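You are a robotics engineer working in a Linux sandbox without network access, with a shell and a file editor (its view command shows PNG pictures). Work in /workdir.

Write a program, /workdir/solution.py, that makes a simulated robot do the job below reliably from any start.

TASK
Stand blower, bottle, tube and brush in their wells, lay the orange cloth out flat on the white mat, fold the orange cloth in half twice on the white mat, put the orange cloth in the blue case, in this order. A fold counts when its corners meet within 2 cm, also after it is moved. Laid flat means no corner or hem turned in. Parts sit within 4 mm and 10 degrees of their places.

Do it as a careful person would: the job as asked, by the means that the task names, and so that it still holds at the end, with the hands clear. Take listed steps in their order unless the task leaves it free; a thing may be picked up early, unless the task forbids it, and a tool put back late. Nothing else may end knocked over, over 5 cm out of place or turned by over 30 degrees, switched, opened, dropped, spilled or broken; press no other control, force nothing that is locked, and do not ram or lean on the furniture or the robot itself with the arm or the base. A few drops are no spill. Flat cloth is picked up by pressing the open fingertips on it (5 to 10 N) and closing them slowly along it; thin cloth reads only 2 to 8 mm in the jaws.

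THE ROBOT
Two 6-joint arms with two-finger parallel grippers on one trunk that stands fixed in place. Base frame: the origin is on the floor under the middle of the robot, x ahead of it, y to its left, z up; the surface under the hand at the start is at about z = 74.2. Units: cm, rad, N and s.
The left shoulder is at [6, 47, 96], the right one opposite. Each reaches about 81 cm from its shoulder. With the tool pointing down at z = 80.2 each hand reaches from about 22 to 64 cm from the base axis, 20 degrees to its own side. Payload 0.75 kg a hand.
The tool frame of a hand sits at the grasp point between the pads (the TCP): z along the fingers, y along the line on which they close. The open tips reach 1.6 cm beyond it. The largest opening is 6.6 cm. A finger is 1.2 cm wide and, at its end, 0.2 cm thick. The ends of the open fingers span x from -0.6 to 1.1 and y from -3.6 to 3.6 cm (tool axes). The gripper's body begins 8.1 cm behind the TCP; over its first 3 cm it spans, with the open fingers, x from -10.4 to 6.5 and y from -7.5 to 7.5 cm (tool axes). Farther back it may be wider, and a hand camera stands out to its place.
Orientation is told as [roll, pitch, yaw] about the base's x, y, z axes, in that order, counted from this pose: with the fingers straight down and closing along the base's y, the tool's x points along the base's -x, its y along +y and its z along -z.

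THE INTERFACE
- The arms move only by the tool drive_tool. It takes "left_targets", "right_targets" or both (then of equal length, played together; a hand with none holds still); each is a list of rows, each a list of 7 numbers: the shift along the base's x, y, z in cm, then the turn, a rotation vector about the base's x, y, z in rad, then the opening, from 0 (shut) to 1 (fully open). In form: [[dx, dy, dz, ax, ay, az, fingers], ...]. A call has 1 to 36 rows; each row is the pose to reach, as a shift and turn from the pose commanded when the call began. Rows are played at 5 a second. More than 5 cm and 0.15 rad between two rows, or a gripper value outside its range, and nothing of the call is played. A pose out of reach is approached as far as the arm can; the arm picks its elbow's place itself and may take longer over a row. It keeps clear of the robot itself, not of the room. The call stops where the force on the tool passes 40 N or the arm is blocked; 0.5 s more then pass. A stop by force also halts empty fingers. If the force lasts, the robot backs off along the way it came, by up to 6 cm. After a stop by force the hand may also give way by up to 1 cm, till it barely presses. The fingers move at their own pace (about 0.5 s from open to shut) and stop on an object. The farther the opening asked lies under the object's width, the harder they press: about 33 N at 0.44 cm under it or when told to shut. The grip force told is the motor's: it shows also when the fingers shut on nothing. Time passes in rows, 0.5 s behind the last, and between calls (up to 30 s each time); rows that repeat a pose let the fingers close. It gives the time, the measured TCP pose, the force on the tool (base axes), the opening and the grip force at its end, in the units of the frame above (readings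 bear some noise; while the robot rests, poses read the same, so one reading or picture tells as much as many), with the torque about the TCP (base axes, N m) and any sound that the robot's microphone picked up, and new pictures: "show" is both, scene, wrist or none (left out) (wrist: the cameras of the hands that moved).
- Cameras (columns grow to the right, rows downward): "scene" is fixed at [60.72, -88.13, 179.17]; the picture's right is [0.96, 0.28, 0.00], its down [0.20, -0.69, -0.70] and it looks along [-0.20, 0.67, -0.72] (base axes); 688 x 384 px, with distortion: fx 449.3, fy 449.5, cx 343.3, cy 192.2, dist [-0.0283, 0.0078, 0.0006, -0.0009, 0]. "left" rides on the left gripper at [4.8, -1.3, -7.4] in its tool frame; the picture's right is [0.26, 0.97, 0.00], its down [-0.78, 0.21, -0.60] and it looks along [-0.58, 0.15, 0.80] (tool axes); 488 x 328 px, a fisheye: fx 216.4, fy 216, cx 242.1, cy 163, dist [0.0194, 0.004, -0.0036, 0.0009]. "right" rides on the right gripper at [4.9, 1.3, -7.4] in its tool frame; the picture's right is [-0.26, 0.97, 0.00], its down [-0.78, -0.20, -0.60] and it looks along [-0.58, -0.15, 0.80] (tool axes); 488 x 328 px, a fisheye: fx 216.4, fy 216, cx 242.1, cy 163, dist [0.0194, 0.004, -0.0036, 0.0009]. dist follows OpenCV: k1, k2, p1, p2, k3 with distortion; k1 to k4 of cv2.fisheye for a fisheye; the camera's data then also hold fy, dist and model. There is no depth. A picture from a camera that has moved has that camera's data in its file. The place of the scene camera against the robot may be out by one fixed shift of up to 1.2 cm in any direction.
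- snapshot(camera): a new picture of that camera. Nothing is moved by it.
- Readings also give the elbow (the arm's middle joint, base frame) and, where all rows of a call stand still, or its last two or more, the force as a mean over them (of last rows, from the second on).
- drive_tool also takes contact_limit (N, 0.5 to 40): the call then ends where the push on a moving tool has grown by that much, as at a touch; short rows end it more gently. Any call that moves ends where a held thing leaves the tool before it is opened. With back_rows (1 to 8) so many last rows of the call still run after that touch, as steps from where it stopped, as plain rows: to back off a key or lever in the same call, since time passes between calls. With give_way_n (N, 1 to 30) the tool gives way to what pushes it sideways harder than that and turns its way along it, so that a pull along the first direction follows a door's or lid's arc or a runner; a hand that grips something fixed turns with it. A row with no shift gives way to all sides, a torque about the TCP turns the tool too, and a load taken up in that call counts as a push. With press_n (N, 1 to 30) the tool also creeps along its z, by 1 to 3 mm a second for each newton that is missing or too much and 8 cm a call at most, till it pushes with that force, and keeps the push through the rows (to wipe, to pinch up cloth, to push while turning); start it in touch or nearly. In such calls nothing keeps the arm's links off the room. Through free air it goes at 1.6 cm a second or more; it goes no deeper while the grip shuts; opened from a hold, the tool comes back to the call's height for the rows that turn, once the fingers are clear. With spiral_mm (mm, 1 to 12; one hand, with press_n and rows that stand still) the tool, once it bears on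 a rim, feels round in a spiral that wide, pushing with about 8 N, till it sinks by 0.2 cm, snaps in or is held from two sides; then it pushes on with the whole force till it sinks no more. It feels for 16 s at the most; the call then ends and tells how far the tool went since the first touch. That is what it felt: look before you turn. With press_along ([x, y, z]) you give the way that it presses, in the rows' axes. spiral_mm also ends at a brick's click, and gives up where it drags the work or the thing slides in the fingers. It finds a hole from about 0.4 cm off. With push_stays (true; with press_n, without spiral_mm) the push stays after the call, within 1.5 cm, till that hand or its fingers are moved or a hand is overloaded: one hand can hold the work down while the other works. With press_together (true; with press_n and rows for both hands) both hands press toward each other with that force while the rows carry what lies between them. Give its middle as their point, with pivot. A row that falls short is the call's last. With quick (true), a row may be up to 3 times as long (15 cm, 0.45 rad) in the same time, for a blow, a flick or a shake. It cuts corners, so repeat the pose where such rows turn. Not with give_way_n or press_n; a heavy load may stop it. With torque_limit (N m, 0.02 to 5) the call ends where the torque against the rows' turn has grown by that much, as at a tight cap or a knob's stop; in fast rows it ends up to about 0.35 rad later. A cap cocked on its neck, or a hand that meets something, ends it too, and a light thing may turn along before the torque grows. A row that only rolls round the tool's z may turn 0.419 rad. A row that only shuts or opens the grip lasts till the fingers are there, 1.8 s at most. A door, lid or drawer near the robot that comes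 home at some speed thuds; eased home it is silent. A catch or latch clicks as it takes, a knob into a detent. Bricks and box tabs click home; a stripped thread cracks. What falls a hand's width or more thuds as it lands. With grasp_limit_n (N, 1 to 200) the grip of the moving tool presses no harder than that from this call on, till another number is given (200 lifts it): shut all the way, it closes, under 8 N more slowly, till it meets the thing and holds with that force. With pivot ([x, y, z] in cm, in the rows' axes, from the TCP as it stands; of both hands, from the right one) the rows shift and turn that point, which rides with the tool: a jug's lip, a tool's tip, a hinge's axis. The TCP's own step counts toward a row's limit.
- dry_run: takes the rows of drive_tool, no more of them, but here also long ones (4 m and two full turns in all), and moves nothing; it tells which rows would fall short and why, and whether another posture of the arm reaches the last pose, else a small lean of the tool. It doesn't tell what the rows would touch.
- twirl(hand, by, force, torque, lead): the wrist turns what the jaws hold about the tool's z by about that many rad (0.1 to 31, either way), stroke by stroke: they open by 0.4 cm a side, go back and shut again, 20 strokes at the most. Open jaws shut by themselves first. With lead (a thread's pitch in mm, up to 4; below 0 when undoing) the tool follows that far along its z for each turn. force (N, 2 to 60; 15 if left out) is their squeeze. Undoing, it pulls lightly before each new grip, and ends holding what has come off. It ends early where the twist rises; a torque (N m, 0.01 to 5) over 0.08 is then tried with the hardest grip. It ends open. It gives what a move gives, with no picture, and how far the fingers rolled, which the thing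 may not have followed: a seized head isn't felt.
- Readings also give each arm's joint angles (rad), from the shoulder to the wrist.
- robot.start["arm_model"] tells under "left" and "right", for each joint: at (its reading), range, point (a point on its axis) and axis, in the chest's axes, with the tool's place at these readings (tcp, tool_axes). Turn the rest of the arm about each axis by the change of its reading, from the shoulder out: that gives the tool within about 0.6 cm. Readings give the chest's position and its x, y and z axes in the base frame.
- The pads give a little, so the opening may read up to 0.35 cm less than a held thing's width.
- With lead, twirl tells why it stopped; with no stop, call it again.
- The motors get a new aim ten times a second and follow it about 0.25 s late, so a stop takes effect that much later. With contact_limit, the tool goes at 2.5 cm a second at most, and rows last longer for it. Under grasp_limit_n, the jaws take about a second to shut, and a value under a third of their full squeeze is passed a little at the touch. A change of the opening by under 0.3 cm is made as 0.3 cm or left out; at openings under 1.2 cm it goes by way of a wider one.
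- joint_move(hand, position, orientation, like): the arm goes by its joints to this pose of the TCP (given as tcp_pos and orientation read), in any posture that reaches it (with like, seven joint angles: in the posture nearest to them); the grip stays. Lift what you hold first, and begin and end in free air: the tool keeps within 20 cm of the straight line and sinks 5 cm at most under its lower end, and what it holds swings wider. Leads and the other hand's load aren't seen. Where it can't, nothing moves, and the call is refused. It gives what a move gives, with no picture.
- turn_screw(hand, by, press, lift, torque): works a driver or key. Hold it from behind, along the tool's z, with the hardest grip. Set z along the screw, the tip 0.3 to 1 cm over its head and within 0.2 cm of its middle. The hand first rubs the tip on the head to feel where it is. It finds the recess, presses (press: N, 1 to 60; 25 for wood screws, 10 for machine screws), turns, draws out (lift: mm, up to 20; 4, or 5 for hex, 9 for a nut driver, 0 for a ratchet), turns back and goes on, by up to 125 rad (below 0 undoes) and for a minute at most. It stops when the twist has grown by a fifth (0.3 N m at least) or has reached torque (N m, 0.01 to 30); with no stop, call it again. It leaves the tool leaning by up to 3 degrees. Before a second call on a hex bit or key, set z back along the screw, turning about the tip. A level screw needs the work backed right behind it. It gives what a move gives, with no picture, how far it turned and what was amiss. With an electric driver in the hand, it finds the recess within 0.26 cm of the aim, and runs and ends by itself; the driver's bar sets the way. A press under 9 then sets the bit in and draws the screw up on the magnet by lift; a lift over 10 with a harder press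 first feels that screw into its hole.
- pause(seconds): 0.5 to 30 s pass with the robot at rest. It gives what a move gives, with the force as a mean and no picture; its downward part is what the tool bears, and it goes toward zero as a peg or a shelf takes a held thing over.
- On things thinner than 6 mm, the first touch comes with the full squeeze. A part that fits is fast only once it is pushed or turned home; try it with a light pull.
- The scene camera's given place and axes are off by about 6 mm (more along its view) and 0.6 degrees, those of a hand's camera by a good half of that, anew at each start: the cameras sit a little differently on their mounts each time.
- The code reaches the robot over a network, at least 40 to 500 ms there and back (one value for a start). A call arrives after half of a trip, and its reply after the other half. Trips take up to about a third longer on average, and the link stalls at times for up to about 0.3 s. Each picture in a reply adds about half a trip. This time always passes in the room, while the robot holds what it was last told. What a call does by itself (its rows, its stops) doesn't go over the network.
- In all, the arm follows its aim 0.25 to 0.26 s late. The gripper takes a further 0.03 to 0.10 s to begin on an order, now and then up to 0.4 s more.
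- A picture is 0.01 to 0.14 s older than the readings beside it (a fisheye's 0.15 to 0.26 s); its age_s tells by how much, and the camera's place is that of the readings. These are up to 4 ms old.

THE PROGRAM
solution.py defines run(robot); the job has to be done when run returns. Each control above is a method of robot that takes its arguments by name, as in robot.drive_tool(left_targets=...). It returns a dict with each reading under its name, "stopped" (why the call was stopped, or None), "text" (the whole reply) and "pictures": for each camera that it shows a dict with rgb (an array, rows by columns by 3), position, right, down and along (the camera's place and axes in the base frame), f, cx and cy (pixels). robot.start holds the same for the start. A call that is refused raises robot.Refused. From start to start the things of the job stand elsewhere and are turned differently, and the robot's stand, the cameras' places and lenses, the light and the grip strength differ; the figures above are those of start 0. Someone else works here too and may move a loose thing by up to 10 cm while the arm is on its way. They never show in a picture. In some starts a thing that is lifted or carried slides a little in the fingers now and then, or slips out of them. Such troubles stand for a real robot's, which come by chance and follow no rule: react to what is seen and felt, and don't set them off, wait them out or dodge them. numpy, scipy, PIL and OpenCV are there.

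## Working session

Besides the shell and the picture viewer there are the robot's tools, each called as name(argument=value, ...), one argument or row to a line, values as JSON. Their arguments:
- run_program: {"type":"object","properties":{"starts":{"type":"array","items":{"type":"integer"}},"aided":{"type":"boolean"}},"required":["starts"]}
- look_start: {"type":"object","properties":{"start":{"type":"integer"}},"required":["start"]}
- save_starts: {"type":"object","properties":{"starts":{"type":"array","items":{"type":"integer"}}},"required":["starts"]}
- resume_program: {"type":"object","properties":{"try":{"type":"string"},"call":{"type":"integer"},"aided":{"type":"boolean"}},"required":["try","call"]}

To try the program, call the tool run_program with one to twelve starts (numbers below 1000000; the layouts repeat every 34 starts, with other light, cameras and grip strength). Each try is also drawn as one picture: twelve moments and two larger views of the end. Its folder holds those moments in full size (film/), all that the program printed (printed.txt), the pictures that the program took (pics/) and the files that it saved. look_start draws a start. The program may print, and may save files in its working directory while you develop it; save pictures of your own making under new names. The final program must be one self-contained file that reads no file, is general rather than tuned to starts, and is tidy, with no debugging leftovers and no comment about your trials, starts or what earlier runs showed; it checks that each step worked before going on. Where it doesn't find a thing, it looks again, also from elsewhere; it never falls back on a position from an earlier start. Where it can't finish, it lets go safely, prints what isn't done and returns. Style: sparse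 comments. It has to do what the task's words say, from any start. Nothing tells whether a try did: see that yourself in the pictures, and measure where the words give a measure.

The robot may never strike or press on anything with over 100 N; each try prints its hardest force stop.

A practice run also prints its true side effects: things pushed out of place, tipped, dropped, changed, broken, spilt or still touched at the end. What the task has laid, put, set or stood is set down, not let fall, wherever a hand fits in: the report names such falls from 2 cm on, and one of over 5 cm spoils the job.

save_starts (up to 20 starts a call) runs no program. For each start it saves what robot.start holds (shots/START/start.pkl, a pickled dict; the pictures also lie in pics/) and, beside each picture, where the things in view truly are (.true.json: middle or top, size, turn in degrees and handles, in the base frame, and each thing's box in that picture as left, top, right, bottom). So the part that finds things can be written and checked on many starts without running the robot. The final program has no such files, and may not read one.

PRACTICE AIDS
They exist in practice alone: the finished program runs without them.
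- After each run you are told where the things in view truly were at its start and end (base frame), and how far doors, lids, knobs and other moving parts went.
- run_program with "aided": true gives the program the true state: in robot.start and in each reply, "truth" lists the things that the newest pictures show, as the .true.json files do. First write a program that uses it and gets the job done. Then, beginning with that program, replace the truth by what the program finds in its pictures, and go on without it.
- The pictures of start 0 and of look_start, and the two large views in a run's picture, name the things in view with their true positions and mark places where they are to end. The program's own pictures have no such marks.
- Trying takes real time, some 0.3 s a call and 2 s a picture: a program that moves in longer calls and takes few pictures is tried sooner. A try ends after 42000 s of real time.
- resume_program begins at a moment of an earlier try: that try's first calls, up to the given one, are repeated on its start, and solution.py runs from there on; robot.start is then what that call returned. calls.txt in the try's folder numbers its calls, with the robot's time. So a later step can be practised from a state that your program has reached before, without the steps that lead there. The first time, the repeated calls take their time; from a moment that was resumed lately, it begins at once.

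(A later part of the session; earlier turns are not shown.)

```bash
cd /workdir && sed -n 420,660p src/a_core.py
```

```text
        return self.hand(tip, bearing(tip - self.shoulder) + np.pi / 2)

    def level_hand(self, tip, closing, lean=np.zeros(3)):
        """As hand, but with both fingertips at one height; None where no such pose reaches."""
        across = heading(closing + np.pi / 2)
        outward = across * np.sign(across @ (tip - self.shoulder))
        pose, reach = self.leaning(tip, closing, np.outer(np.arange(lean @ outward, 0.76, 0.02), outward))
        return pose if reach < EASY_REACH + 0.8 else None

    def reach(self, pose):
        """How far the wrist lies from the shoulder."""
        p, R = pose
        return norm(p + R @ TIP - HAND_LENGTH * R[:, 2] - self.shoulder - self.errors[6:9])

    def raised(self, pose, height):
        """The pose lifted, and drawn in as far as the reach needs."""
        p, R = pose[0] + max(height, 0) * UP, pose[1]
        return p - max(0, self.reach((p, R)) - EASY_REACH) * heading(bearing(p - self.shoulder)), R

    def reaches(self, *poses):
        """Whether these poses keep the elbow and the wrist bent."""
        return all(self.reach(pose) < EASY_REACH + 0.8 and (q := self.inverse(*pose)) is not None and q[4] > 0.17 for pose in poses)

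    def camera(self, p, R, errors=None):
        e = self.errors if errors is None else errors
        return p + R @ (self.mount[0] + e[13:16]), R @ rot(e[16:19]) @ self.mount[1]

    def view(self, reading):
        view = View(reading["pictures"][self.name])
        view.q = np.array(reading[self.name + "_joint angles"])[JOINTS]
        view.opening = reading[self.name + "_opening"]
        view.white = self.white
        p, R = self.nominal(view.q)
        if self.mount is None:
            self.mount = R.T @ (view.p - p), R.T @ view.R
        view.hidden = self.hidden if view.opening > FULL_OPEN - 0.3 else None
        # the camera's given place is finer than the joint readings
        _, _, points, axes = self.forward(view.q, np.zeros_like(self.errors))
        J = np.vstack([np.cross(axes, view.p - points).T, 20 * axes.T])
        miss = np.r_[view.p - p - R @ self.mount[0], 20 * rotvec(view.R @ (R @ self.mount[1]).T)]
        view.q = view.q + np.linalg.solve(J.T @ J + 25 * np.eye(6), J.T @ miss)
        return self.corrected(view)

    def corrected(self, view, errors=None):
        tool = self.forward(view.q, errors)[:2]
        view = view.placed(*self.camera(*tool, errors))
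        view.tool = tool
        return view

    # -- calibration

    def fit(self, scale):
        def misses(e):
            parts = [e / self.PRIOR * scale]
            for view, (points, pixels, normal) in self.sightings:
                parts.append(0.5 * ((self.corrected(view, e).project(points) - pixels) * normal).sum(1))
            if self.finger_edges:
                view, points, pixels, normal = self.finger_edges
                seen = view.placed(*self.camera(np.zeros(3), np.eye(3), e)).project(points)
                parts.append(0.7 * ((seen - pixels) * normal).sum(1))
            return np.concatenate(parts)

        for _ in range(3):
            r = misses(self.errors)
            J = np.array([misses(self.errors + d) - r for d in np.diag(self.PRIOR * 0.01)]).T / 0.01
            weight = 1 / (1 + (r / scale) ** 2)
            weight[:len(self.PRIOR)] = 1
            self.errors = self.errors - self.PRIOR * np.linalg.solve(J.T * weight @ J, J.T * weight @ r)
        return np.median(np.abs(r[len(self.PRIOR):])) * 2

    def calibrate(self, views, mat):
        """Fits the arm's errors to the mat's edges and the outline of the fingers; gives the miss in pixels."""
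        backdrop = np.percentile([view.rgb.mean(-1) for view in views], 80, axis=0).astype(np.float32)
        backdrop = cv2.GaussianBlur(backdrop, (0, 0), 0.7)
        outline, tangents = finger_outline()
        for reach in (45, 25, 12, 5, 3):
            self.sightings = [(view, mat.edges_in(self.corrected(view), reach)) for view in views]
            if reach < 30:
                in_hand = views[0].placed(*self.camera(np.zeros(3), np.eye(3)))
                uv, normal, steps, strips = in_hand.across(outline, tangents, reach + 1)
                grey = sample(backdrop, strips)
                j, height = peak(grey[:, 4:] - grey[:, :-4])
                found = height > 8
                pixels = uv + normal * (steps[2] + 0.5 * j)[:, None]
                self.finger_edges = views[0], outline[found], pixels[found], normal[found]
            miss = self.fit(reach / 10)
        blobs = ndimage.label(backdrop < 0.4 * np.percentile(backdrop, 90))[0]
        rim = np.r_[blobs[-1], blobs[:, 0], blobs[:, -1]]
        self.hidden = ndimage.binary_dilation(ndimage.binary_fill_holes(np.isin(blobs, rim[rim > 0])), iterations=3)
        whites = np.vstack([mat.white_in(self.corrected(view)) for view in views])
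        if len(whites) > 20:
            self.white = np.median(whites, 0)
        return miss if sum(len(s[1][0]) for s in self.sightings) > 150 else np.inf

    # -- motion

    def lead(self, q, play):
        """How far the joints must be told past q to get there against sag and friction."""
        _, _, points, _ = self.forward(q)
        arm = norm((0.45 * points[2] + 0.55 * points[5] - self.shoulder)[:2])
        return q + self.FRICTION * play - np.array([0, 0.0006 * arm, 0, 0, 0, 0])

    def sweep(self, start, end, shares):
        """Poses on the way between two, swung about the shoulder and with the wrist kept off its stop."""
        ends = []
        for p, R in (start, end):
            yaw = bearing(p - self.shoulder)
            R = rot(-UP * yaw) @ R
            lean = unit(np.cross(R[:, 2], UP)) * np.arccos(np.clip(-R[2, 2], -1, 1))
            ends.append(np.r_[yaw, norm((p - self.shoulder)[:2]), p[2], lean, rotvec(rot(-lean) @ R @ TOOL_DOWN)[2]])
        change = ends[1] - ends[0]
        if abs(wrap(change[-1])) < 0.6:
            change[-1] = wrap(change[-1])
        return [(at_height(self.shoulder + x[1] * heading(x[0]), x[2]), rot(UP * x[0]) @ rot(x[3:6]) @ attitude(x[6]))
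                for x in ends[0] + np.outer(shares, change)]

    def passes(self, start, end):
        return self.reaches(*self.sweep(start, end, np.linspace(0.1, 0.9, 9)))

    def rows(self, poses, grips, pace=1):
        """Rows of drive_tool that take the true tool through these poses, with the joints and their play at the end."""
        q, play = self.q, self.play
        p0, R0 = self.nominal(self.lead(q, play))
        rows, last = [], np.zeros(6)
        for (p, R), grip in zip(poses, grips):
            ahead = self.inverse(p, R, q, slack=True)
            if ahead is None:
                raise OutOfReach(f"the {self.name} hand cannot reach {np.round(p)}")
            play = np.clip(play + (ahead - q) / np.maximum(0.15 * self.FRICTION, 0.001), -1, 1)
            q = ahead
            p, R = self.nominal(self.lead(q, play))
            step = np.r_[p - p0, rotvec(R @ R0.T)] - last
            last = last + step / max(1, norm(step[:3]) / (4.9 * pace), norm(step[3:]) / (0.145 * pace))
            rows.append([*map(float, last), float(grip)])
        return rows, q, play


class Rig:
    """The robot: both arms, their cameras and the scene camera."""

    def __init__(self, robot):
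        self.robot = robot
        self.reading = robot.start
        self.left, self.right = Arm(self, "left"), Arm(self, "right")
        self.arms = self.left, self.right
        self.scene_pose = None
        self.scene_white = np.ones(3)

    def call(self, tool, **arguments):
        try:
            reply = getattr(self.robot, tool)(**arguments)
        except self.robot.Refused as refusal:
            raise Trouble(f"{tool} was refused: {refusal}") from refusal
        self.reading = {**self.reading, **reply}
        return reply

    def look(self, arm):
        return arm.view({**self.reading, **self.call("snapshot", camera=arm.name)})

    def scene(self, reply=None):
        view = View((reply or self.call("snapshot", camera="scene"))["pictures"]["scene"])
        view.white = self.scene_white
        return view.placed(*self.scene_pose) if self.scene_pose else view

    def follow(self, paths, grips=None, rest=1, **options):
        """Plays equally long lists of poses, one for each arm; gives the reason for a stop, if any."""
        grips = grips or {}
        paths = {arm: list(path) + [path[-1]] * rest for arm, path in paths.items()}
        count = len(next(iter(paths.values())))
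        openings = {arm: np.r_[np.linspace(arm.grip, grips.get(arm, arm.grip), count - rest + 1)[1:],
                               [grips.get(arm, arm.grip)] * rest] for arm in paths}
        for arm, path in paths.items():
            if count > 36:
                arm.rows(path, openings[arm])
        for part in np.array_split(np.arange(count), -(-count // 36)):
            before = {arm: arm.q for arm in paths}
            plans = {arm: arm.rows([path[i] for i in part], openings[arm][part], 3 if options.get("quick") else 1)
                     for arm, path in paths.items()}
            reply = self.call("drive_tool", **{arm.name + "_targets": plan[0] for arm, plan in plans.items()}, **options)
            for arm, (_, q, play) in plans.items():
                # a joint that has not moved has only taken up play
                taken_up = np.clip(play + (q - arm.q) / arm.FRICTION, -1, 1)
                arm.play = play if reply["stopped"] else np.where(np.abs(arm.q - before[arm]) > 0.005, play, taken_up)
                arm.grip = openings[arm][part[-1]]
            if reply["stopped"]:
                return reply["stopped"]
        return None

    def move(self, routes, grips=None, step=2.5, rest=1, **options):
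        """Sweeps each arm through its list of poses, all in step."""
        def rows_for(arm, leg):
            poses = arm.sweep(*routes[arm][leg:leg + 2], np.linspace(0, 1, 7))
            return 6 * max(max(norm(b[0] - a[0]) / step, norm(rotvec(b[1] @ a[1].T)) / min(0.1, 0.06 * step))
                           for a, b in zip(poses, poses[1:]))

        routes = {arm: [arm.pose] + list(route) for arm, route in routes.items()}
        paths = {arm: [] for arm in routes}
        for leg in range(len(next(iter(routes.values()))) - 1):
            shares = np.linspace(0, 1, int(max(rows_for(arm, leg) for arm in routes)) + 2)[1:]
            for arm, route in routes.items():
                paths[arm] += arm.sweep(*route[leg:leg + 2], shares)
        return self.follow(paths, grips, rest, **options)

    def trace(self, routes, grips=None, step=2.0, rest=1, leans=None, **options):
        """Moves the fingertips through lists of (point, bearing of closing), all in step."""
        nodes, leans = {}, {**dict.fromkeys(routes, np.zeros(3)), **(leans or {})}
        for arm, route in routes.items():
            closing = route[0][1] + wrap(arm.closing - route[0][1])
            nodes[arm] = np.array([[*arm.tip, closing]] + [[*point, angle] for point, angle in route])
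        misfit = {arm: rotvec(arm.pose[1] @ arm.hand(n[0, :3], n[0, 3], leans[arm])[1].T) for arm, n in nodes.items()}
        rows = np.max([np.maximum(norm(np.diff(n[:, :3], axis=0)) / step, np.abs(np.diff(n[:, 3])) / 0.09)
                       for n in nodes.values()], axis=0)
        rows[0] = max(rows[0], max(norm(m) for m in misfit.values()) / 0.08, 1)
        marks = np.r_[0, np.cumsum(rows)]
        times = np.linspace(0, marks[-1], int(marks[-1]) + 2)[1:]
        paths = {arm: [] for arm in routes}
        for arm, n in nodes.items():
            for time in times:
                node = np.array([np.interp(time, marks, column) for column in n.T])
                R = rot(misfit[arm] * max(0, 1 - time / marks[1])) @ arm.hand(node[:3], node[3], leans[arm])[1]
                paths[arm].append((node[:3] - R @ TIP, R))
        return self.follow(paths, grips, rest, **options)

    def go(self, arm, *poses, grip=None, **options):
        return self.move({arm: poses}, None if grip is None else {arm: grip}, **options)

    def lower(self, arm, pose, heights, **options):
        """Comes down towards a pose in stages, each of which corrects what friction left of the last."""
        for height in heights:
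            if self.go(arm, (pose[0] + height * UP, pose[1]), step=0.8, **options):
                return False
        return True

    def fingers(self, grips, rows=2, **options):
        """Sets the openings and leaves the arms as they are."""
        targets = {arm.name + "_targets": [[0.0] * 6 + [float(g)] for g in np.r_[np.linspace(arm.grip, grip, rows + 1)[1:], grip]]
                   for arm, grip in grips.items()}
        for arm, grip in grips.items():
            arm.grip = grip
        return self.call("drive_tool", **targets, **options)
```

```bash
cd /workdir && grep -n "^def \|^class " dev.py && sed -n '/^def tell/,/^def [a-z]*[^l](/p' dev.py | head -70 && cat show.sh && cat t17.py && cat full.py
```

```text
5:def state_of(c):
9:class U(pickle.Unpickler):
12:def plain(o):
17:def unplain(o):
25:def dump(o,name): pickle.dump(plain(o),open(name+'.pkl','wb'))
26:def load(name): return unplain(pickle.load(open(name if name.endswith('.pkl') else name+'.pkl','rb')))
27:def checkpoint(c,name):
29:def restore(cls,robot,name):
41:def truth(c,name):
43:def sheet(ims,name,cols=3,scale=1):
52:def log(*a):
54:def ct(c):
57:class Exp:
73:def pinch(c,goals,width=4.0,force=4,z=MAT_Z,hover=6,rows=6):
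87:def held(c,x,z,half,turn,y=0):
90:def run2(c,*ws,**k): return c.trace({a:[w[a] for w in ws] for a in c.arms},**k)
91:def forces(c): return c.reading['left_contact_force'],c.reading['right_contact_force']
92:def lay(e,near=-15.5):
106:def reach_pinch(c,a,p,yaw):
110:def pinch2(c,goals,force=4,z=MAT_Z,rows=7,keep=1.0):
131:def overview(e,tag=''):
134:def slope(a): return np.degrees(a.pose[1][2,1])
135:def press(c,arms,rows,force):
137:def pinch3(c,a,p,cl,w,force=4,bias=0,fix=True,rows=7):
152:def unpinch(c,a,w,force=3):
155:def tr(c,item,foot):
160:def record(cls,robot,body):
189:def overlay(v,it,f,axis=UP,h=None,size=380):
198:def note(c,o):
204:def draw_note(n,k=0,size=420,half=27,o=None,label=''):
216:def snap(c,tag,*arms):
224:def HOOK(*a): pass
225:def zoom(c,tag,p,half=60):
229:def lay_exp(robot,variants,far=1,name='029_start3'):
246:def pairs(c):
249:def seen(c,h=37):
251:def trial(c,arm,point,closing,w,press,rows=6,drift=np.zeros(3),squeeze=200,lift=3,tag='',lean=np.zeros(3),undo=True):
264:def close(c,arm,p,tag,swings=(0,),h=13):
271:def stroke(c,lines,press=2,closing=None,w=0.0,rate=.6):
282:def corners_log(c,tag):
284:def cc(c):
286:def eye(c,arm,p,yaw,dist=9,h=3.5,lean=.75):
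289:def edge_trial(c,arm,edge,inward,f,slope,press=5,gap=1.0,lift=7,flip=False,lean=np.zeros(3),squeeze=200):
297:def prows(c,arm,poses,grips,press=None):
304:def finger_pose(point,R,sign,w):
307:def grip_trial(c,arm,kind,edge,inward,flip,idx,f=4,slope=.05,press=5,lift=7,push=3):
330:class Still:
332:def left_end(c): o=cc(c); return at_height([o[[1,2],0].max()+2,o[[1,2],1].max()],MAT_Z),np.array([0,-1,0.]),True,[1,2]
333:def right_hem(c): o=cc(c); return at_height([o[[0,3],0].min(),o[[0,3],1].max()+2],MAT_Z),np.array([1,0,0.]),False,[0,3]
334:def rel(c,tag):
338:def big(c,tag,arm):
340:def snap(c,tag,*arms):
345:def two(c,o,hem=2.0,fold=1.2,lean=.45,flip=0,end=1.0,press=9,back=.5,shift=0,low=2.0):
361:def one(c,o,hem=3.0,shift=0,press=9,top=16,end=-13.5,start=4):
372:def tiny(c,tag,arm,n=8):
374:def stages(c,arm,point,closing,w=6.5,press=9,rows=2,drift=0,marks=(5.5,4.5,3.5,2.5,1.3,0),slope=0,tag=''):
386:def popq():
390:def gather(c,arm,g,press,stop,rise,rows=5):
402:def topview(c,arm,p,tag,n=8):
405:def wide(c,tag,arm,n=6):
407:def snap(c,tag,*arms):
413:def side(c,arm,p,tag,yaw=-np.pi/2,n=6,dist=6,h=4):
418:def hands(c,tag,n=6):
422:def top(c,tag,h=37,half=20):
424:def glide(c,routes,grips=None,step=1.5,rest=1,**k):
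433:def relu(c,tag,u):
437:def tell(c,tag):
441:def corner_note(c,view,grid,p):
447:def held_truly(c):
def tell(c,tag):
    if not truth(c,'cloth'): return log(f'  {tag:8}',[a.opening for a in c.arms])
    o=c.mat.centre
    log(f'  {tag:8}',' '.join('%d:(%.1f %.1f %.1f)'%(i,*p) for i,p in enumerate(cc(c)-o)),'max',round(float(pairs(c).max()),1),[a.opening for a in c.arms],'R (%.1f %.1f %.1f)'%tuple(c.right.tip-o),'L (%.1f %.1f %.1f)'%tuple(c.left.tip-o),'top',truth(c,'cloth')['top_z'],(b:=truth(c,'blower')) and b['centre'][:2])
def corner_note(c,view,grid,p):
    im=cv2.resize(np.nan_to_num(grid.draw(view,view.colours(),MAT_Z+.15)).clip(0,255).astype(np.uint8)[::-1,::-1],(210,210)); px=lambda q: tuple(int(x) for x in (210-grid.cell(q)*210/grid.shape[0])[::-1])
    cv2.circle(im,px(p),3,(0,0,255),-1); log('  corner',c.mat.local(p))
    for q in cc(c) if truth(c,'cloth') else []:
        if q[2]<MAT_Z+1: cv2.circle(im,px(q),4,(0,255,255),1)
    SNAPS.append(im)
def held_truly(c):
    if not truth(c,'cloth'): return ''
    o=cc(c); o=o[np.argsort(norm(o-c.right.tip))[:2]]; return ((o-c.right.tip)@c.right.pose[1]).ravel()
#!/bin/bash
cd /workdir; f=""
for r in "$@"; do d=$(ls -d runs/${r}*|head -1); echo == $d; grep -vE "^SEEN [1-9]|^SEEN 0 [0-9]|closing|pinched mid|STEP|shape|true mid" $d/log.txt | sed -E 's/ own .*//; s/ \[5[0-9.]*, -[0-9.]*\]$//' | cut -c1-190; f="$f $d/sheet.png"; done
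python3 mont.py 1 1 $f
from lib import *
import sys
ims=[]
for a in sys.argv[1:]:
    r,i=a.split(':'); n=load(f'runs/{r}/note{int(i):02d}')
    ims.append(draw_note(n,0,395,21,label=a[4:]))
sheet(ims,'v/a.png',4)
ROUNDS=18
def run(robot):
    V['drag']=int(abs(robot.start['left_tcp_pos'][0])*100)%2; log('VARIANT',V)
    def body(c):
        try:
            c.calibrate(); c.calibrated=1; c.pack_items()
            c.park(*c.arms); checkpoint(c,'packed'); log('CALL',c.ncalls)
            c.pack_cloth(); c.park(*c.arms); log('DONE',c.reading['t'],c.ncalls)
        except Trouble as e:
            log('FAILED',traceback.format_exc()[-500:]); print('FAILED',e); c.let_go_of_all()
    record(Job,robot,body)
```

```bash
cd /workdir && cat > e64.py <<'EOF'
def e_fold(c,o,flap=2.4,lean0=.4,inset=1.3,deep=1,inw=2.0,slope=-.03,press=5,low=2.0,taut=0.0,far=28,aim=1.2):
    L,R=left,right=c.arms; e=edge=Edge(o); u,v=c.mat.R.T[:2]; w=flap+1.3
    g=Grip(e.closed-flap*e.along+1.5*e.inward+w/2*e.along,bearing(e.along),w,-w/2*e.along,-lean0*e.inward,slope); assert c.can_take(L,g)
    c.hover({L:g}); c.pinch({L:g},press,200); tell(c,'pinched'); P=at_height(L.tip,MAT_Z)
    def lp(z,x): return L.hand(P+z*UP+x*e.along,g.closing,-.7*e.inward)
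    c.go(L,lp(5.5,-1.1),step=1)
    c.go(R,e.under(2,-6,12),e.under(2,-2,4),grip=1.,rest=3); tell(c,'lifted')
    e.loose=c.corner_near(e.loose+e.along,-unit(e.along+e.inward),5)
    gate=(L.tip-e.loose)@e.along+.5
    c.go(R,e.under(gate,-1.5,3,.8))
    c.go(R,e.under(gate,0,1,.8),e.under(gate,inw+.5,.3,.8),e.under(gate-4,inw+.3,.3),step=.8); tell(c,'in'); wide(c,'in',R)
    c.go(L,lp(low,0),step=1); c.go(R,e.under(inset,inw,.3),step=.6); tell(c,'slid'); wide(c,'slid',R)
    c.follow({R:[e.under(inset,inw,1.2-.9*s,0,s*FULL_OPEN) for s in np.linspace(1,0,9)[1:]]},{R:0.},rest=4,grasp_limit_n=200)
    h=c.held_corner(); tell(c,'shut'); wide(c,'shut',R); log('  held',h,held_truly(c),c.reading['right_grasp_force'])
    span=(P-o.quad()[0])@e.along-h[0]-.5+taut; log('  span',span,(L.tip-R.tip)@e.along)
    def carry(*places,**k):
        closing=g.closing-bearing(e.along)+c.mat.yaw
        c.move({L:[L.hand(p+span*u,closing,(.6+upl)*heading(closing-np.pi/2)) for p,up,upl in places],R:[R.hand(p,bearing(v),(SCOOP-up)*v) for p,up,upl in places]},rest=3,**k)
    start=c.mat.point(c.hem_line()+3,max(-18,-13-c.mat.centre[1])); c.cloth_at=start+5*u+13*v
    carry((at_height(R.tip,MAT_Z+7),.2,.3),(start+31*UP,.4,.5),step=1.5); tell(c,'hang'); snap(c,'hang'); log('  pull',L.force,R.force)
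    carry(*[(start+way*v+z*UP,.4,.5) for way,z in ((1.6,28),(6,24.5))],step=1.5); tell(c,'touch'); snap(c,'touch')
    carry(*[(start+way*v+z*UP,.4,.5) for way,z in ((14,17.5),(20,12.5))],step=1.5); tell(c,'laid'); snap(c,'laid')
    if deep:
        carry((start+far*v+4.5*UP,.4,.2),step=1.2); tell(c,'flat'); snap(c,'flat')
        carry((start+(far-3)*v+8*UP,.4,.3),(start+(far-11)*v+11*UP,.3,.3),step=1.2); tell(c,'back')
    goal=start+4*v-3*u
    for short,z,up in ((6,8,.2),(2,4,0),(0,1.3,0)):
        goal=c.corner_near(goal,-unit(u+v),4+short/2)
        carry((goal+(h[0]+.2)*u+(.85*h[1]+aim+short)*v+z*UP,up,up),step=1)
    tell(c,'down'); wide(c,'down',R)
    c.land([L],3); c.slip_out(-v); tell(c,'free'); c.unpinch({L:g}); tell(c,'FOLDED'); wide(c,'free',R)
    o=seen(c,27); log('  sides',o.sides(),*o.dents()); SNAPS.append(draw_note(NOTES[-1],0,210,12,o)); sheet(SNAPS,'sheet.png',8,.75); return o
def run(robot):
    e=Exp(robot,'/workdir/runs/116_start87/packed'); V.update(popq()); log('SEEN 0 VARIANT',V)
    def body(c):
        c.cloth_at=c.mat.point(-4,3); o=c.see_cloth(32); tell(c,'begin'); log('  sides',o.sides(),*o.dents())
        e_fold(c,o,**V)
    record(e.c,robot,body)
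EOF
./build.sh e64.py && echo '[{},{"taut":0.6}]' > queue.json; sed -n 386,390p dev.py; nproc; free -g | head -2
```

```text
def popq():
    with open('/workdir/queue.json','r+') as f:
        fcntl.flock(f,fcntl.LOCK_EX); q=json.load(f); v=q.pop(0); f.seek(0); f.truncate(); json.dump(q,f)
    return v
def gather(c,arm,g,press,stop,rise,rows=5):
2
               total        used        free      shared  buff/cache   available
Mem:               3           0           3           0           0           3
```

resume_program(
  try="118_start87",
  call=366,
  aided=true,
)

```text
start 87: the program ran to its end; ended at 660 s after 49 calls; force stops 0; side effects: none; picture: runs/125_start87/film.png
truly, at the start (base frame, cm): black air blower middle [51.4, 39.2, 79.4], turned -174.0 degrees; white spray bottle middle [42.5, 44.8, 79.1], turned 87.0 degrees; yellow swab tube middle [43.1, 33.6, 78.2], turned -69.0 degrees; red keyboard brush middle [61.8, 29.5, 78.6], turned -78.0 degrees; orange cloth middle [31.5, 41.8, 76.1], its own corners [[27.1, 40.1, 74.1], [35.9, 37.2, 74.1], [32.4, 35.3, 82.7], [29.9, 56.0, 74.3]], 22% lying open; white mat top [43.5, 6.0, 74.2], turned -90.0 degrees; blue case top [37.0, -27.5, 74.4], turned -90.0 degrees; blue case middle [40.2, -27.5, 75.5], turned -90.0 degrees
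truly, at the end (base frame, cm): black air blower middle [51.5, -19.6, 79.8], turned 101.0 degrees; white spray bottle middle [51.4, -26.0, 79.5], turned 17.0 degrees; yellow swab tube middle [51.6, -31.4, 78.6], turned -112.0 degrees; red keyboard brush middle [51.7, -36.2, 79.0], turned -122.0 degrees; orange cloth middle [40.1, 2.2, 74.7], its own corners [[33.9, -6.8, 74.3], [32.8, -5.3, 74.3], [34.4, -4.1, 75.4], [32.9, -3.2, 74.6]], 29% lying open; white mat top [43.5, 6.0, 74.2], turned -90.0 degrees; blue case top [37.0, -27.7, 74.4], turned -90.0 degrees; blue case middle [40.2, -27.7, 75.5], turned -90.0 degrees
```

resume_program(
  try="118_start87",
  call=366,
  aided=true,
)

```text
start 87: the program ran to its end; ended at 660 s after 49 calls; force stops 0; side effects: ck cloth is still touched; picture: runs/126_start87/film.png
truly, at the start (base frame, cm): black air blower middle [51.4, 39.2, 79.4], turned -174.0 degrees; white spray bottle middle [42.5, 44.8, 79.1], turned 87.0 degrees; yellow swab tube middle [43.1, 33.6, 78.2], turned -69.0 degrees; red keyboard brush middle [61.8, 29.5, 78.6], turned -78.0 degrees; orange cloth middle [31.5, 41.8, 76.1], its own corners [[27.1, 40.1, 74.1], [35.9, 37.2, 74.1], [32.4, 35.3, 82.7], [29.9, 56.0, 74.3]], 22% lying open; white mat top [43.5, 6.0, 74.2], turned -90.0 degrees; blue case top [37.0, -27.5, 74.4], turned -90.0 degrees; blue case middle [40.2, -27.5, 75.5], turned -90.0 degrees
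truly, at the end (base frame, cm): black air blower middle [51.5, -19.7, 79.8], turned 101.0 degrees; white spray bottle middle [51.4, -26.0, 79.5], turned 17.0 degrees; yellow swab tube middle [51.6, -31.4, 78.6], turned -112.0 degrees; red keyboard brush middle [51.7, -36.3, 79.0], turned -122.0 degrees; orange cloth middle [44.4, 1.8, 74.8], its own corners [[36.9, -6.1, 74.4], [35.9, -5.3, 74.4], [43.6, -6.8, 75.3], [43.2, -6.5, 74.6]], 29% lying open; white mat top [43.5, 6.0, 74.2], turned -90.0 degrees; blue case top [37.0, -27.8, 74.4], turned -90.0 degrees; blue case middle [40.2, -27.8, 75.5], turned -90.0 degrees
FAILED OutOfReach('the left hand cannot reach [54. -0. 77.]')
```

```bash
cd /workdir && ./show.sh 125 126
```

```text
== runs/125_start87
SEEN 0 VARIANT {}
  begin    0:(-11.4 17.5 0.1) 1:(-11.2 17.8 0.2) 2:(-11.2 -11.8 1.1) 3:(-11.3 -11.8 0.2) max 29.6 [6.6, 6.6] R (-2.5 -12.6 25.0) L (-2.5 18.3 26.0) top 75.3
  sides [14.34 29.7  14.32 29.12] [0.31 0.24 0.1  0.38] 0.13
  down [ 0.06 -0.32 -1.35 74.79  5.1 ]
  pinched  0:(-10.5 16.1 0.1) 1:(-10.3 16.3 0.2) 2:(-9.9 -13.3 1.1) 3:(-10.2 -13.3 0.1) max 29.6 [0.24, 6.6] R (-12.8 -43.8 26.5) L (1.1 -10.6 0.5) top 76.0
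  lifted   0:(-10.4 16.1 0.1) 1:(-10.2 16.3 0.2) 2:(-10.3 -13.3 1.2) 3:(-10.6 -13.3 0.2) max 29.6 [0.24, 6.6] R (-9.7 -11.3 6.1) L (-0.7 -10.3 4.5) top 79.8
  corner [-10.55 -13.3 ]
  in       0:(-10.4 16.1 0.1) 1:(-10.2 16.3 0.2) 2:(-10.6 -13.1 0.9) 3:(-10.9 -13.0 0.2) max 29.4 [0.24, 6.6] R (-4.8 -8.5 2.7) L (0.0 -9.7 4.5) top 79.7
  slid     0:(-10.1 16.1 0.1) 1:(-9.9 16.2 0.2) 2:(-10.8 -13.1 2.2) 3:(-12.3 -12.4 1.0) max 29.4 [0.24, 6.6] R (-9.0 -9.2 2.6) L (0.6 -11.0 2.6) top 77.8
  shut     0:(-10.1 16.1 0.1) 1:(-9.9 16.2 0.2) 2:(-10.3 -12.2 4.1) 3:(-11.8 -12.0 2.5) max 28.7 [0.24, 0.24] R (-9.1 -10.3 2.1) L (0.6 -11.0 2.6) top 78.3
  held [3.05 3.96] [ 1.12  0.22 -2.77  2.64 -0.82 -1.56] 33.6
  span 9.14 9.7
  hang     0:(-8.0 -17.7 2.6) 1:(-8.5 -17.2 3.5) 2:(-10.2 -19.8 32.8) 3:(-11.8 -20.2 31.5) max 30.4 [0.24, 0.24] R (-9.0 -18.8 30.1) L (0.2 -18.2 30.9) top 107.0
  pull [-5.5  6.9 -1.7] [ 1.1 -0.3 -1.6]
  touch    0:(-9.4 -13.6 0.1) 1:(-10.2 -12.5 0.1) 2:(-10.0 -13.1 27.0) 3:(-11.6 -13.5 25.7) max 26.9 [0.24, 0.24] R (-8.7 -12.1 24.5) L (0.5 -12.2 24.1) top 101.2
  laid     0:(-9.6 -11.4 0.4) 1:(-10.3 -11.8 0.2) 2:(-10.1 1.1 15.2) 3:(-11.6 0.6 13.8) max 19.8 [0.24, 0.24] R (-8.9 2.0 12.6) L (0.1 2.4 12.9) top 89.4
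  flat     0:(-9.4 -10.7 0.4) 1:(-10.2 -11.3 0.2) 2:(-10.3 8.7 6.8) 3:(-11.7 8.6 5.3) max 21.1 [0.24, 0.24] R (-8.9 10.0 4.6) L (0.4 9.9 4.5) top 81.0
  back     0:(-9.4 -10.8 0.4) 1:(-10.2 -11.3 0.2) 2:(-9.9 -2.1 13.2) 3:(-11.4 -2.4 11.7) max 15.9 [0.24, 0.24] R (-8.7 -0.8 10.8) L (0.3 -1.0 10.9) top 87.4
  corner [-10.11 -11.33]
  corner [-10.11 -11.35]
  corner [-10.12 -11.36]
  down     0:(-9.3 -11.5 0.2) 1:(-10.2 -11.3 0.2) 2:(-8.0 -8.8 3.3) 3:(-9.6 -8.6 2.0) max 4.5 [0.24, 0.24] R (-6.9 -6.9 1.3) L (2.3 -6.7 1.4) top 77.5
  free     0:(-9.0 -12.9 0.1) 1:(-10.2 -11.5 0.1) 2:(-8.5 -10.1 1.2) 3:(-10.1 -9.4 0.4) max 3.7 [0.24, 1.99] R (-6.7 -9.7 7.9) L (2.4 -6.8 0.7) top 76.5
  FOLDED   0:(-9.6 -12.8 0.1) 1:(-10.7 -11.3 0.1) 2:(-9.1 -10.1 1.2) 3:(-10.6 -9.2 0.4) max 3.7 [3.74, 1.99] R (-6.7 -9.8 7.9) L (4.0 -6.9 5.8) top 76.6
   sides [14.67 15.13 14.72 16.07] [1.41 0.33 0.37 0.25] 0.38 pairs [1.86 2.28 1.92 3.75 2.96 2.12]
  sides [14.67 15.13 14.72 16.07] [1.41 0.33 0.37 0.25] 0.38
== runs/126_start87
SEEN 0 VARIANT {'taut': 0.6}
  begin    0:(-11.4 17.5 0.1) 1:(-11.2 17.8 0.2) 2:(-11.2 -11.8 1.1) 3:(-11.3 -11.8 0.2) max 29.6 [6.6, 6.6] R (-2.5 -12.6 25.0) L (-2.4 18.4 26.0) top 75.3
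  sides [14.37 29.77 14.33 29.12] [0.34 0.24 0.16 0.44] 0.14
  down [ 0.28 -0.3  -1.57 74.79  7.3 ]
  down [ 0.16 -0.3  -1.31 74.75  7.3 ]
  pinched  0:(-10.7 16.1 0.1) 1:(-10.5 16.2 0.2) 2:(-9.4 -13.4 1.1) 3:(-9.6 -13.2 0.2) max 29.6 [0.42, 6.6] R (-12.8 -43.8 26.5) L (1.5 -10.5 0.6) top 76.4
  lifted   0:(-10.6 16.2 0.1) 1:(-10.4 16.3 0.2) 2:(-9.5 -13.3 1.2) 3:(-9.7 -13.2 0.2) max 29.6 [0.26, 6.6] R (-9.8 -11.2 5.9) L (-0.5 -10.1 4.5) top 79.7
  corner [ -9.77 -13.09]
  in       0:(-10.6 16.2 0.1) 1:(-10.4 16.3 0.2) 2:(-9.7 -13.3 0.9) 3:(-9.6 -13.1 0.2) max 29.6 [0.26, 6.6] R (-4.3 -8.3 2.7) L (0.3 -9.4 4.6) top 79.8
  slid     0:(-10.3 16.0 0.1) 1:(-10.2 16.2 0.2) 2:(-10.3 -13.0 2.4) 3:(-10.5 -12.9 1.5) max 29.3 [0.26, 6.6] R (-8.1 -9.0 2.6) L (0.8 -11.0 2.4) top 77.6
  shut     0:(-10.3 16.0 0.1) 1:(-10.2 16.2 0.2) 2:(-9.9 -12.4 4.2) 3:(-10.1 -12.1 3.5) max 28.9 [0.26, 0.24] R (-8.7 -10.2 2.0) L (0.8 -11.0 2.4) top 78.4
  held [1.51 2.29] [ 1.42 -0.21 -2.47  1.21  0.09 -3.17] 27.0
  span 11.66 9.5
  hang     0:(-7.8 -18.7 3.4) 1:(-8.3 -18.9 3.7) 2:(-9.5 -20.0 33.0) 3:(-9.7 -20.2 32.5) max 29.7 [0.26, 0.24] R (-8.3 -19.0 30.1) L (1.9 -18.8 30.3) top 107.2
  pull [-6.5  4.1 -1.5] [ 3.3  0.4 -3.1]
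  touch    0:(-8.1 -15.9 0.1) 1:(-8.8 -13.3 0.1) 2:(-9.5 -13.5 27.2) 3:(-9.7 -13.6 26.7) max 27.2 [0.26, 0.24] R (-8.3 -12.4 24.3) L (2.2 -12.3 24.7) top 101.4
  laid     0:(-8.1 -14.4 0.1) 1:(-9.0 -12.7 0.2) 2:(-8.9 0.5 15.7) 3:(-9.2 0.4 15.2) max 21.6 [0.27, 0.24] R (-7.8 1.5 12.9) L (2.6 2.0 12.6) top 89.9
  flat     0:(-7.4 -11.9 0.2) 1:(-8.5 -11.1 0.2) 2:(-8.8 8.3 7.0) 3:(-9.1 8.3 6.5) max 21.4 [0.26, 0.24] R (-7.6 9.7 4.7) L (2.8 9.7 4.4) top 81.2
  back     0:(-7.2 -12.1 0.2) 1:(-8.3 -11.4 0.2) 2:(-9.9 -2.0 13.3) 3:(-10.2 -2.2 12.8) max 16.8 [0.27, 0.24] R (-8.8 -0.9 10.7) L (1.9 -1.2 11.0) top 87.5
  corner [ -8.12 -11.53]
  corner [ -8.11 -11.54]
  corner [ -8.22 -11.52]
  down     0:(-7.5 -12.1 0.2) 1:(-8.6 -11.3 0.2) 2:(-7.1 -10.4 3.5) 3:(-7.7 -10.3 3.1) max 3.7 [0.32, 0.26] R (-6.4 -8.4 1.5) L (4.7 -8.6 1.2) top 77.7
  free     0:(-6.6 -12.2 0.2) 1:(-7.7 -11.4 0.2) 2:(-0.1 -12.6 1.1) 3:(-0.5 -12.4 0.5) max 7.7 [0.26, 2.02] R (-10.0 -9.8 7.8) L (8.7 -6.0 1.6) top 77.0
FAILED 659.8 ollow(paths, grips, rest, **options)
           ~~~~~~~~~~~^^^^^^^^^^^^^^^^^^^^^^^^^^^^^^^
  File "solution.py", line 2497, in follow
    return f0(self,paths,*a,**k)
  File "solution.py", line 596, in follow
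    plans = {arm: arm.rows([path[i] for i in part], openings[arm][part], 3 if options.get("quick") else 1)
                  ~~~~~~~~^^^^^^^^^^^^^^^^^^^^^^^^^^^^^^^^^^^^^^^^^^^^^^^^^^^^^^^^^^^^^^^^^^^^^^^^^^^^^^^^
  File "solution.py", line 547, in rows
    raise OutOfReach(f"the {self.name} hand cannot reach {np.round(p)}")
<run_path>.OutOfReach: the left hand cannot reach [54. -0. 77.]
```

View /workdir/v/a.png

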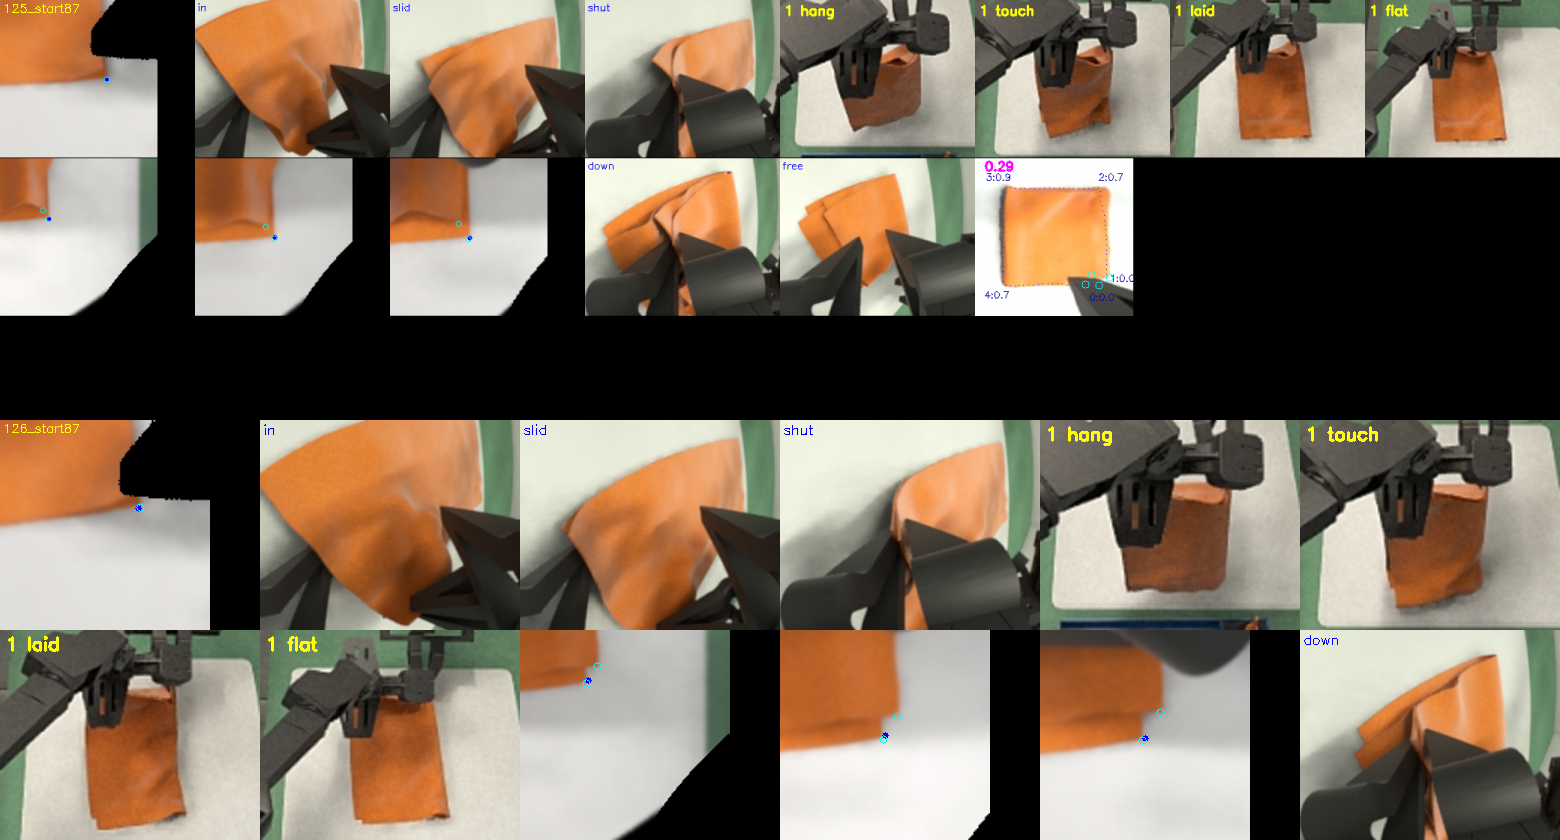

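```bash
cd /workdir && for i in $(seq 33 62); do [ -f e$i.py ] && echo "e$i: $(grep -h '^def ' e$i.py | grep -v 'def run' | cut -c1-170 | tr '\n' ' ')"; done; sed -n 345,371p dev.py | cut -c1-260
```

```text
e33: 
e34: 
e35: 
e36: 
e37: 
e38: 
e39: 
e40: 
e41: 
e42: 
e43: def hem(c,o,far,flip): def tuck(c,o,far): 
e44: def HOOK(c,tag): 
e45: def fold2(c,ol): 
e46: def fold2(c,ol): 
e47: def hem(c,o,far,flip): def tuck(c,o,far): 
e48: 
e49: def absu(c,tag,o,u): def fold2(c,ol): 
e50: def absu(c,tag,o,u): def fold2(c,ol): 
e51: def absu(c,tag,o,u): def fold2(c,ol): 
e52: def absu(c,tag,o,u): def fold2(c,ol): 
e53: def absu(c,tag,o,u): def corner_near(c,arm,point,outward,half=5): def fold2(c,ol): def stow2(c,ol): 
e54: 
e55: def twist(c,ol): def drag_stow(self, outline): 
e56: def twist(c,ol): def drag_stow(self, outline): 
e57: 
e58: def stow(self, outline): 
e59: 
e60: 
e61: def mid_fold(c,o,w=4.0,hem=2.5,fold=1.5,press=8,two=1,lean=.45,sq=15,top=17,slack=.95): 
e62: def g_fold(c,o,al=2.5,flap=3.5,slope=.06,lean=.4,press=5,f2=2.4,upl=.4,end=.4): 
def two(c,o,hem=2.0,fold=1.2,lean=.45,flip=0,end=1.0,press=9,back=.5,shift=0,low=2.0):
    nr,fr,fl,nl=q=o.quad(); L,R=c.arms
    u=unit(fr+fl-nr-nl); v=np.cross(UP,u); near,far=(nr+nl)/2+shift*v,(fr+fl)/2+shift*v
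    G={R:Grip(near+hem*u,bearing(v)+flip*np.pi,6.5,lean=lean*u),L:Grip(far-fold*u,bearing(v),6.5)}
    assert all(c.can_take(a,g) for a,g in G.items())
    log('gap',hands_gap(G[L].pose,G[R].pose),[g.pose[1][:,2] for g in G.values()])
    c.pinch(G,press,200,0); rel(c,'pinch'); snap(c,'pinch',R)
    m=(G[L].point+G[R].point)/2; P={a:m+.98*(g.point-m) for a,g in G.items()}; e=end-m[1]
    def go(*w,b=0,**k): c.draw({a:[(P[a]+y*v+z*UP,g.closing) for y,z in w] for a,g in G.items()},step=1.5,leans={R:lean*u+b*v},**k)
    go((0,8)); rel(c,'up'); snap(c,'up',R)
    go((3,15),(e+17,15.5),rest=4); rel(c,'hang'); snap(c,'hang',R)
    go((e+15.5,12.5),(e+11,9.5),(e+4,4.5)); rel(c,'low')
    go((e,low),b=back); rel(c,'down'); snap(c,'down',R)
    c.release({R:-3*v+2.5*UP,L:-3*v+2.5*UP},{R:lean*u+back*v}); rel(c,'free')
    c.cloth_at=m+(e+5)*v
    return seen(c,27)
def one(c,o,hem=3.0,shift=0,press=9,top=16,end=-13.5,start=4):
    nr,fr,fl,nl=q=o.quad(); L,R=c.arms
    u=unit(fr+fl-nr-nl); v=np.cross(UP,u); m=(nr+nl)/2+hem*u+shift*v
    g=Grip(m,bearing(v),6.5); assert c.can_take(R,g)
    c.pinch({R:g},press,200,0); rel(c,'pinch'); log(R.tip); snap(c,'pinch',R)
    def go(*w,lean=0,**k): c.draw({R:[(m+y*v+z*UP,g.closing) for y,z in w]},step=1.5,leans={R:lean*v},**k)
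    go((0,8),(start,top+4),rest=4); rel(c,'hang'); snap(c,'hang',R)
    go((start-1,top+2),(start-5,top-4),(start-10,8.5),(end+3.5,5)); rel(c,'low'); snap(c,'low')
    go((end,2),lean=.5); rel(c,'down'); snap(c,'down',R)
    c.release({R:-3*v+2.5*UP},{R:.5*v}); rel(c,'free')
    return seen(c,27)
```

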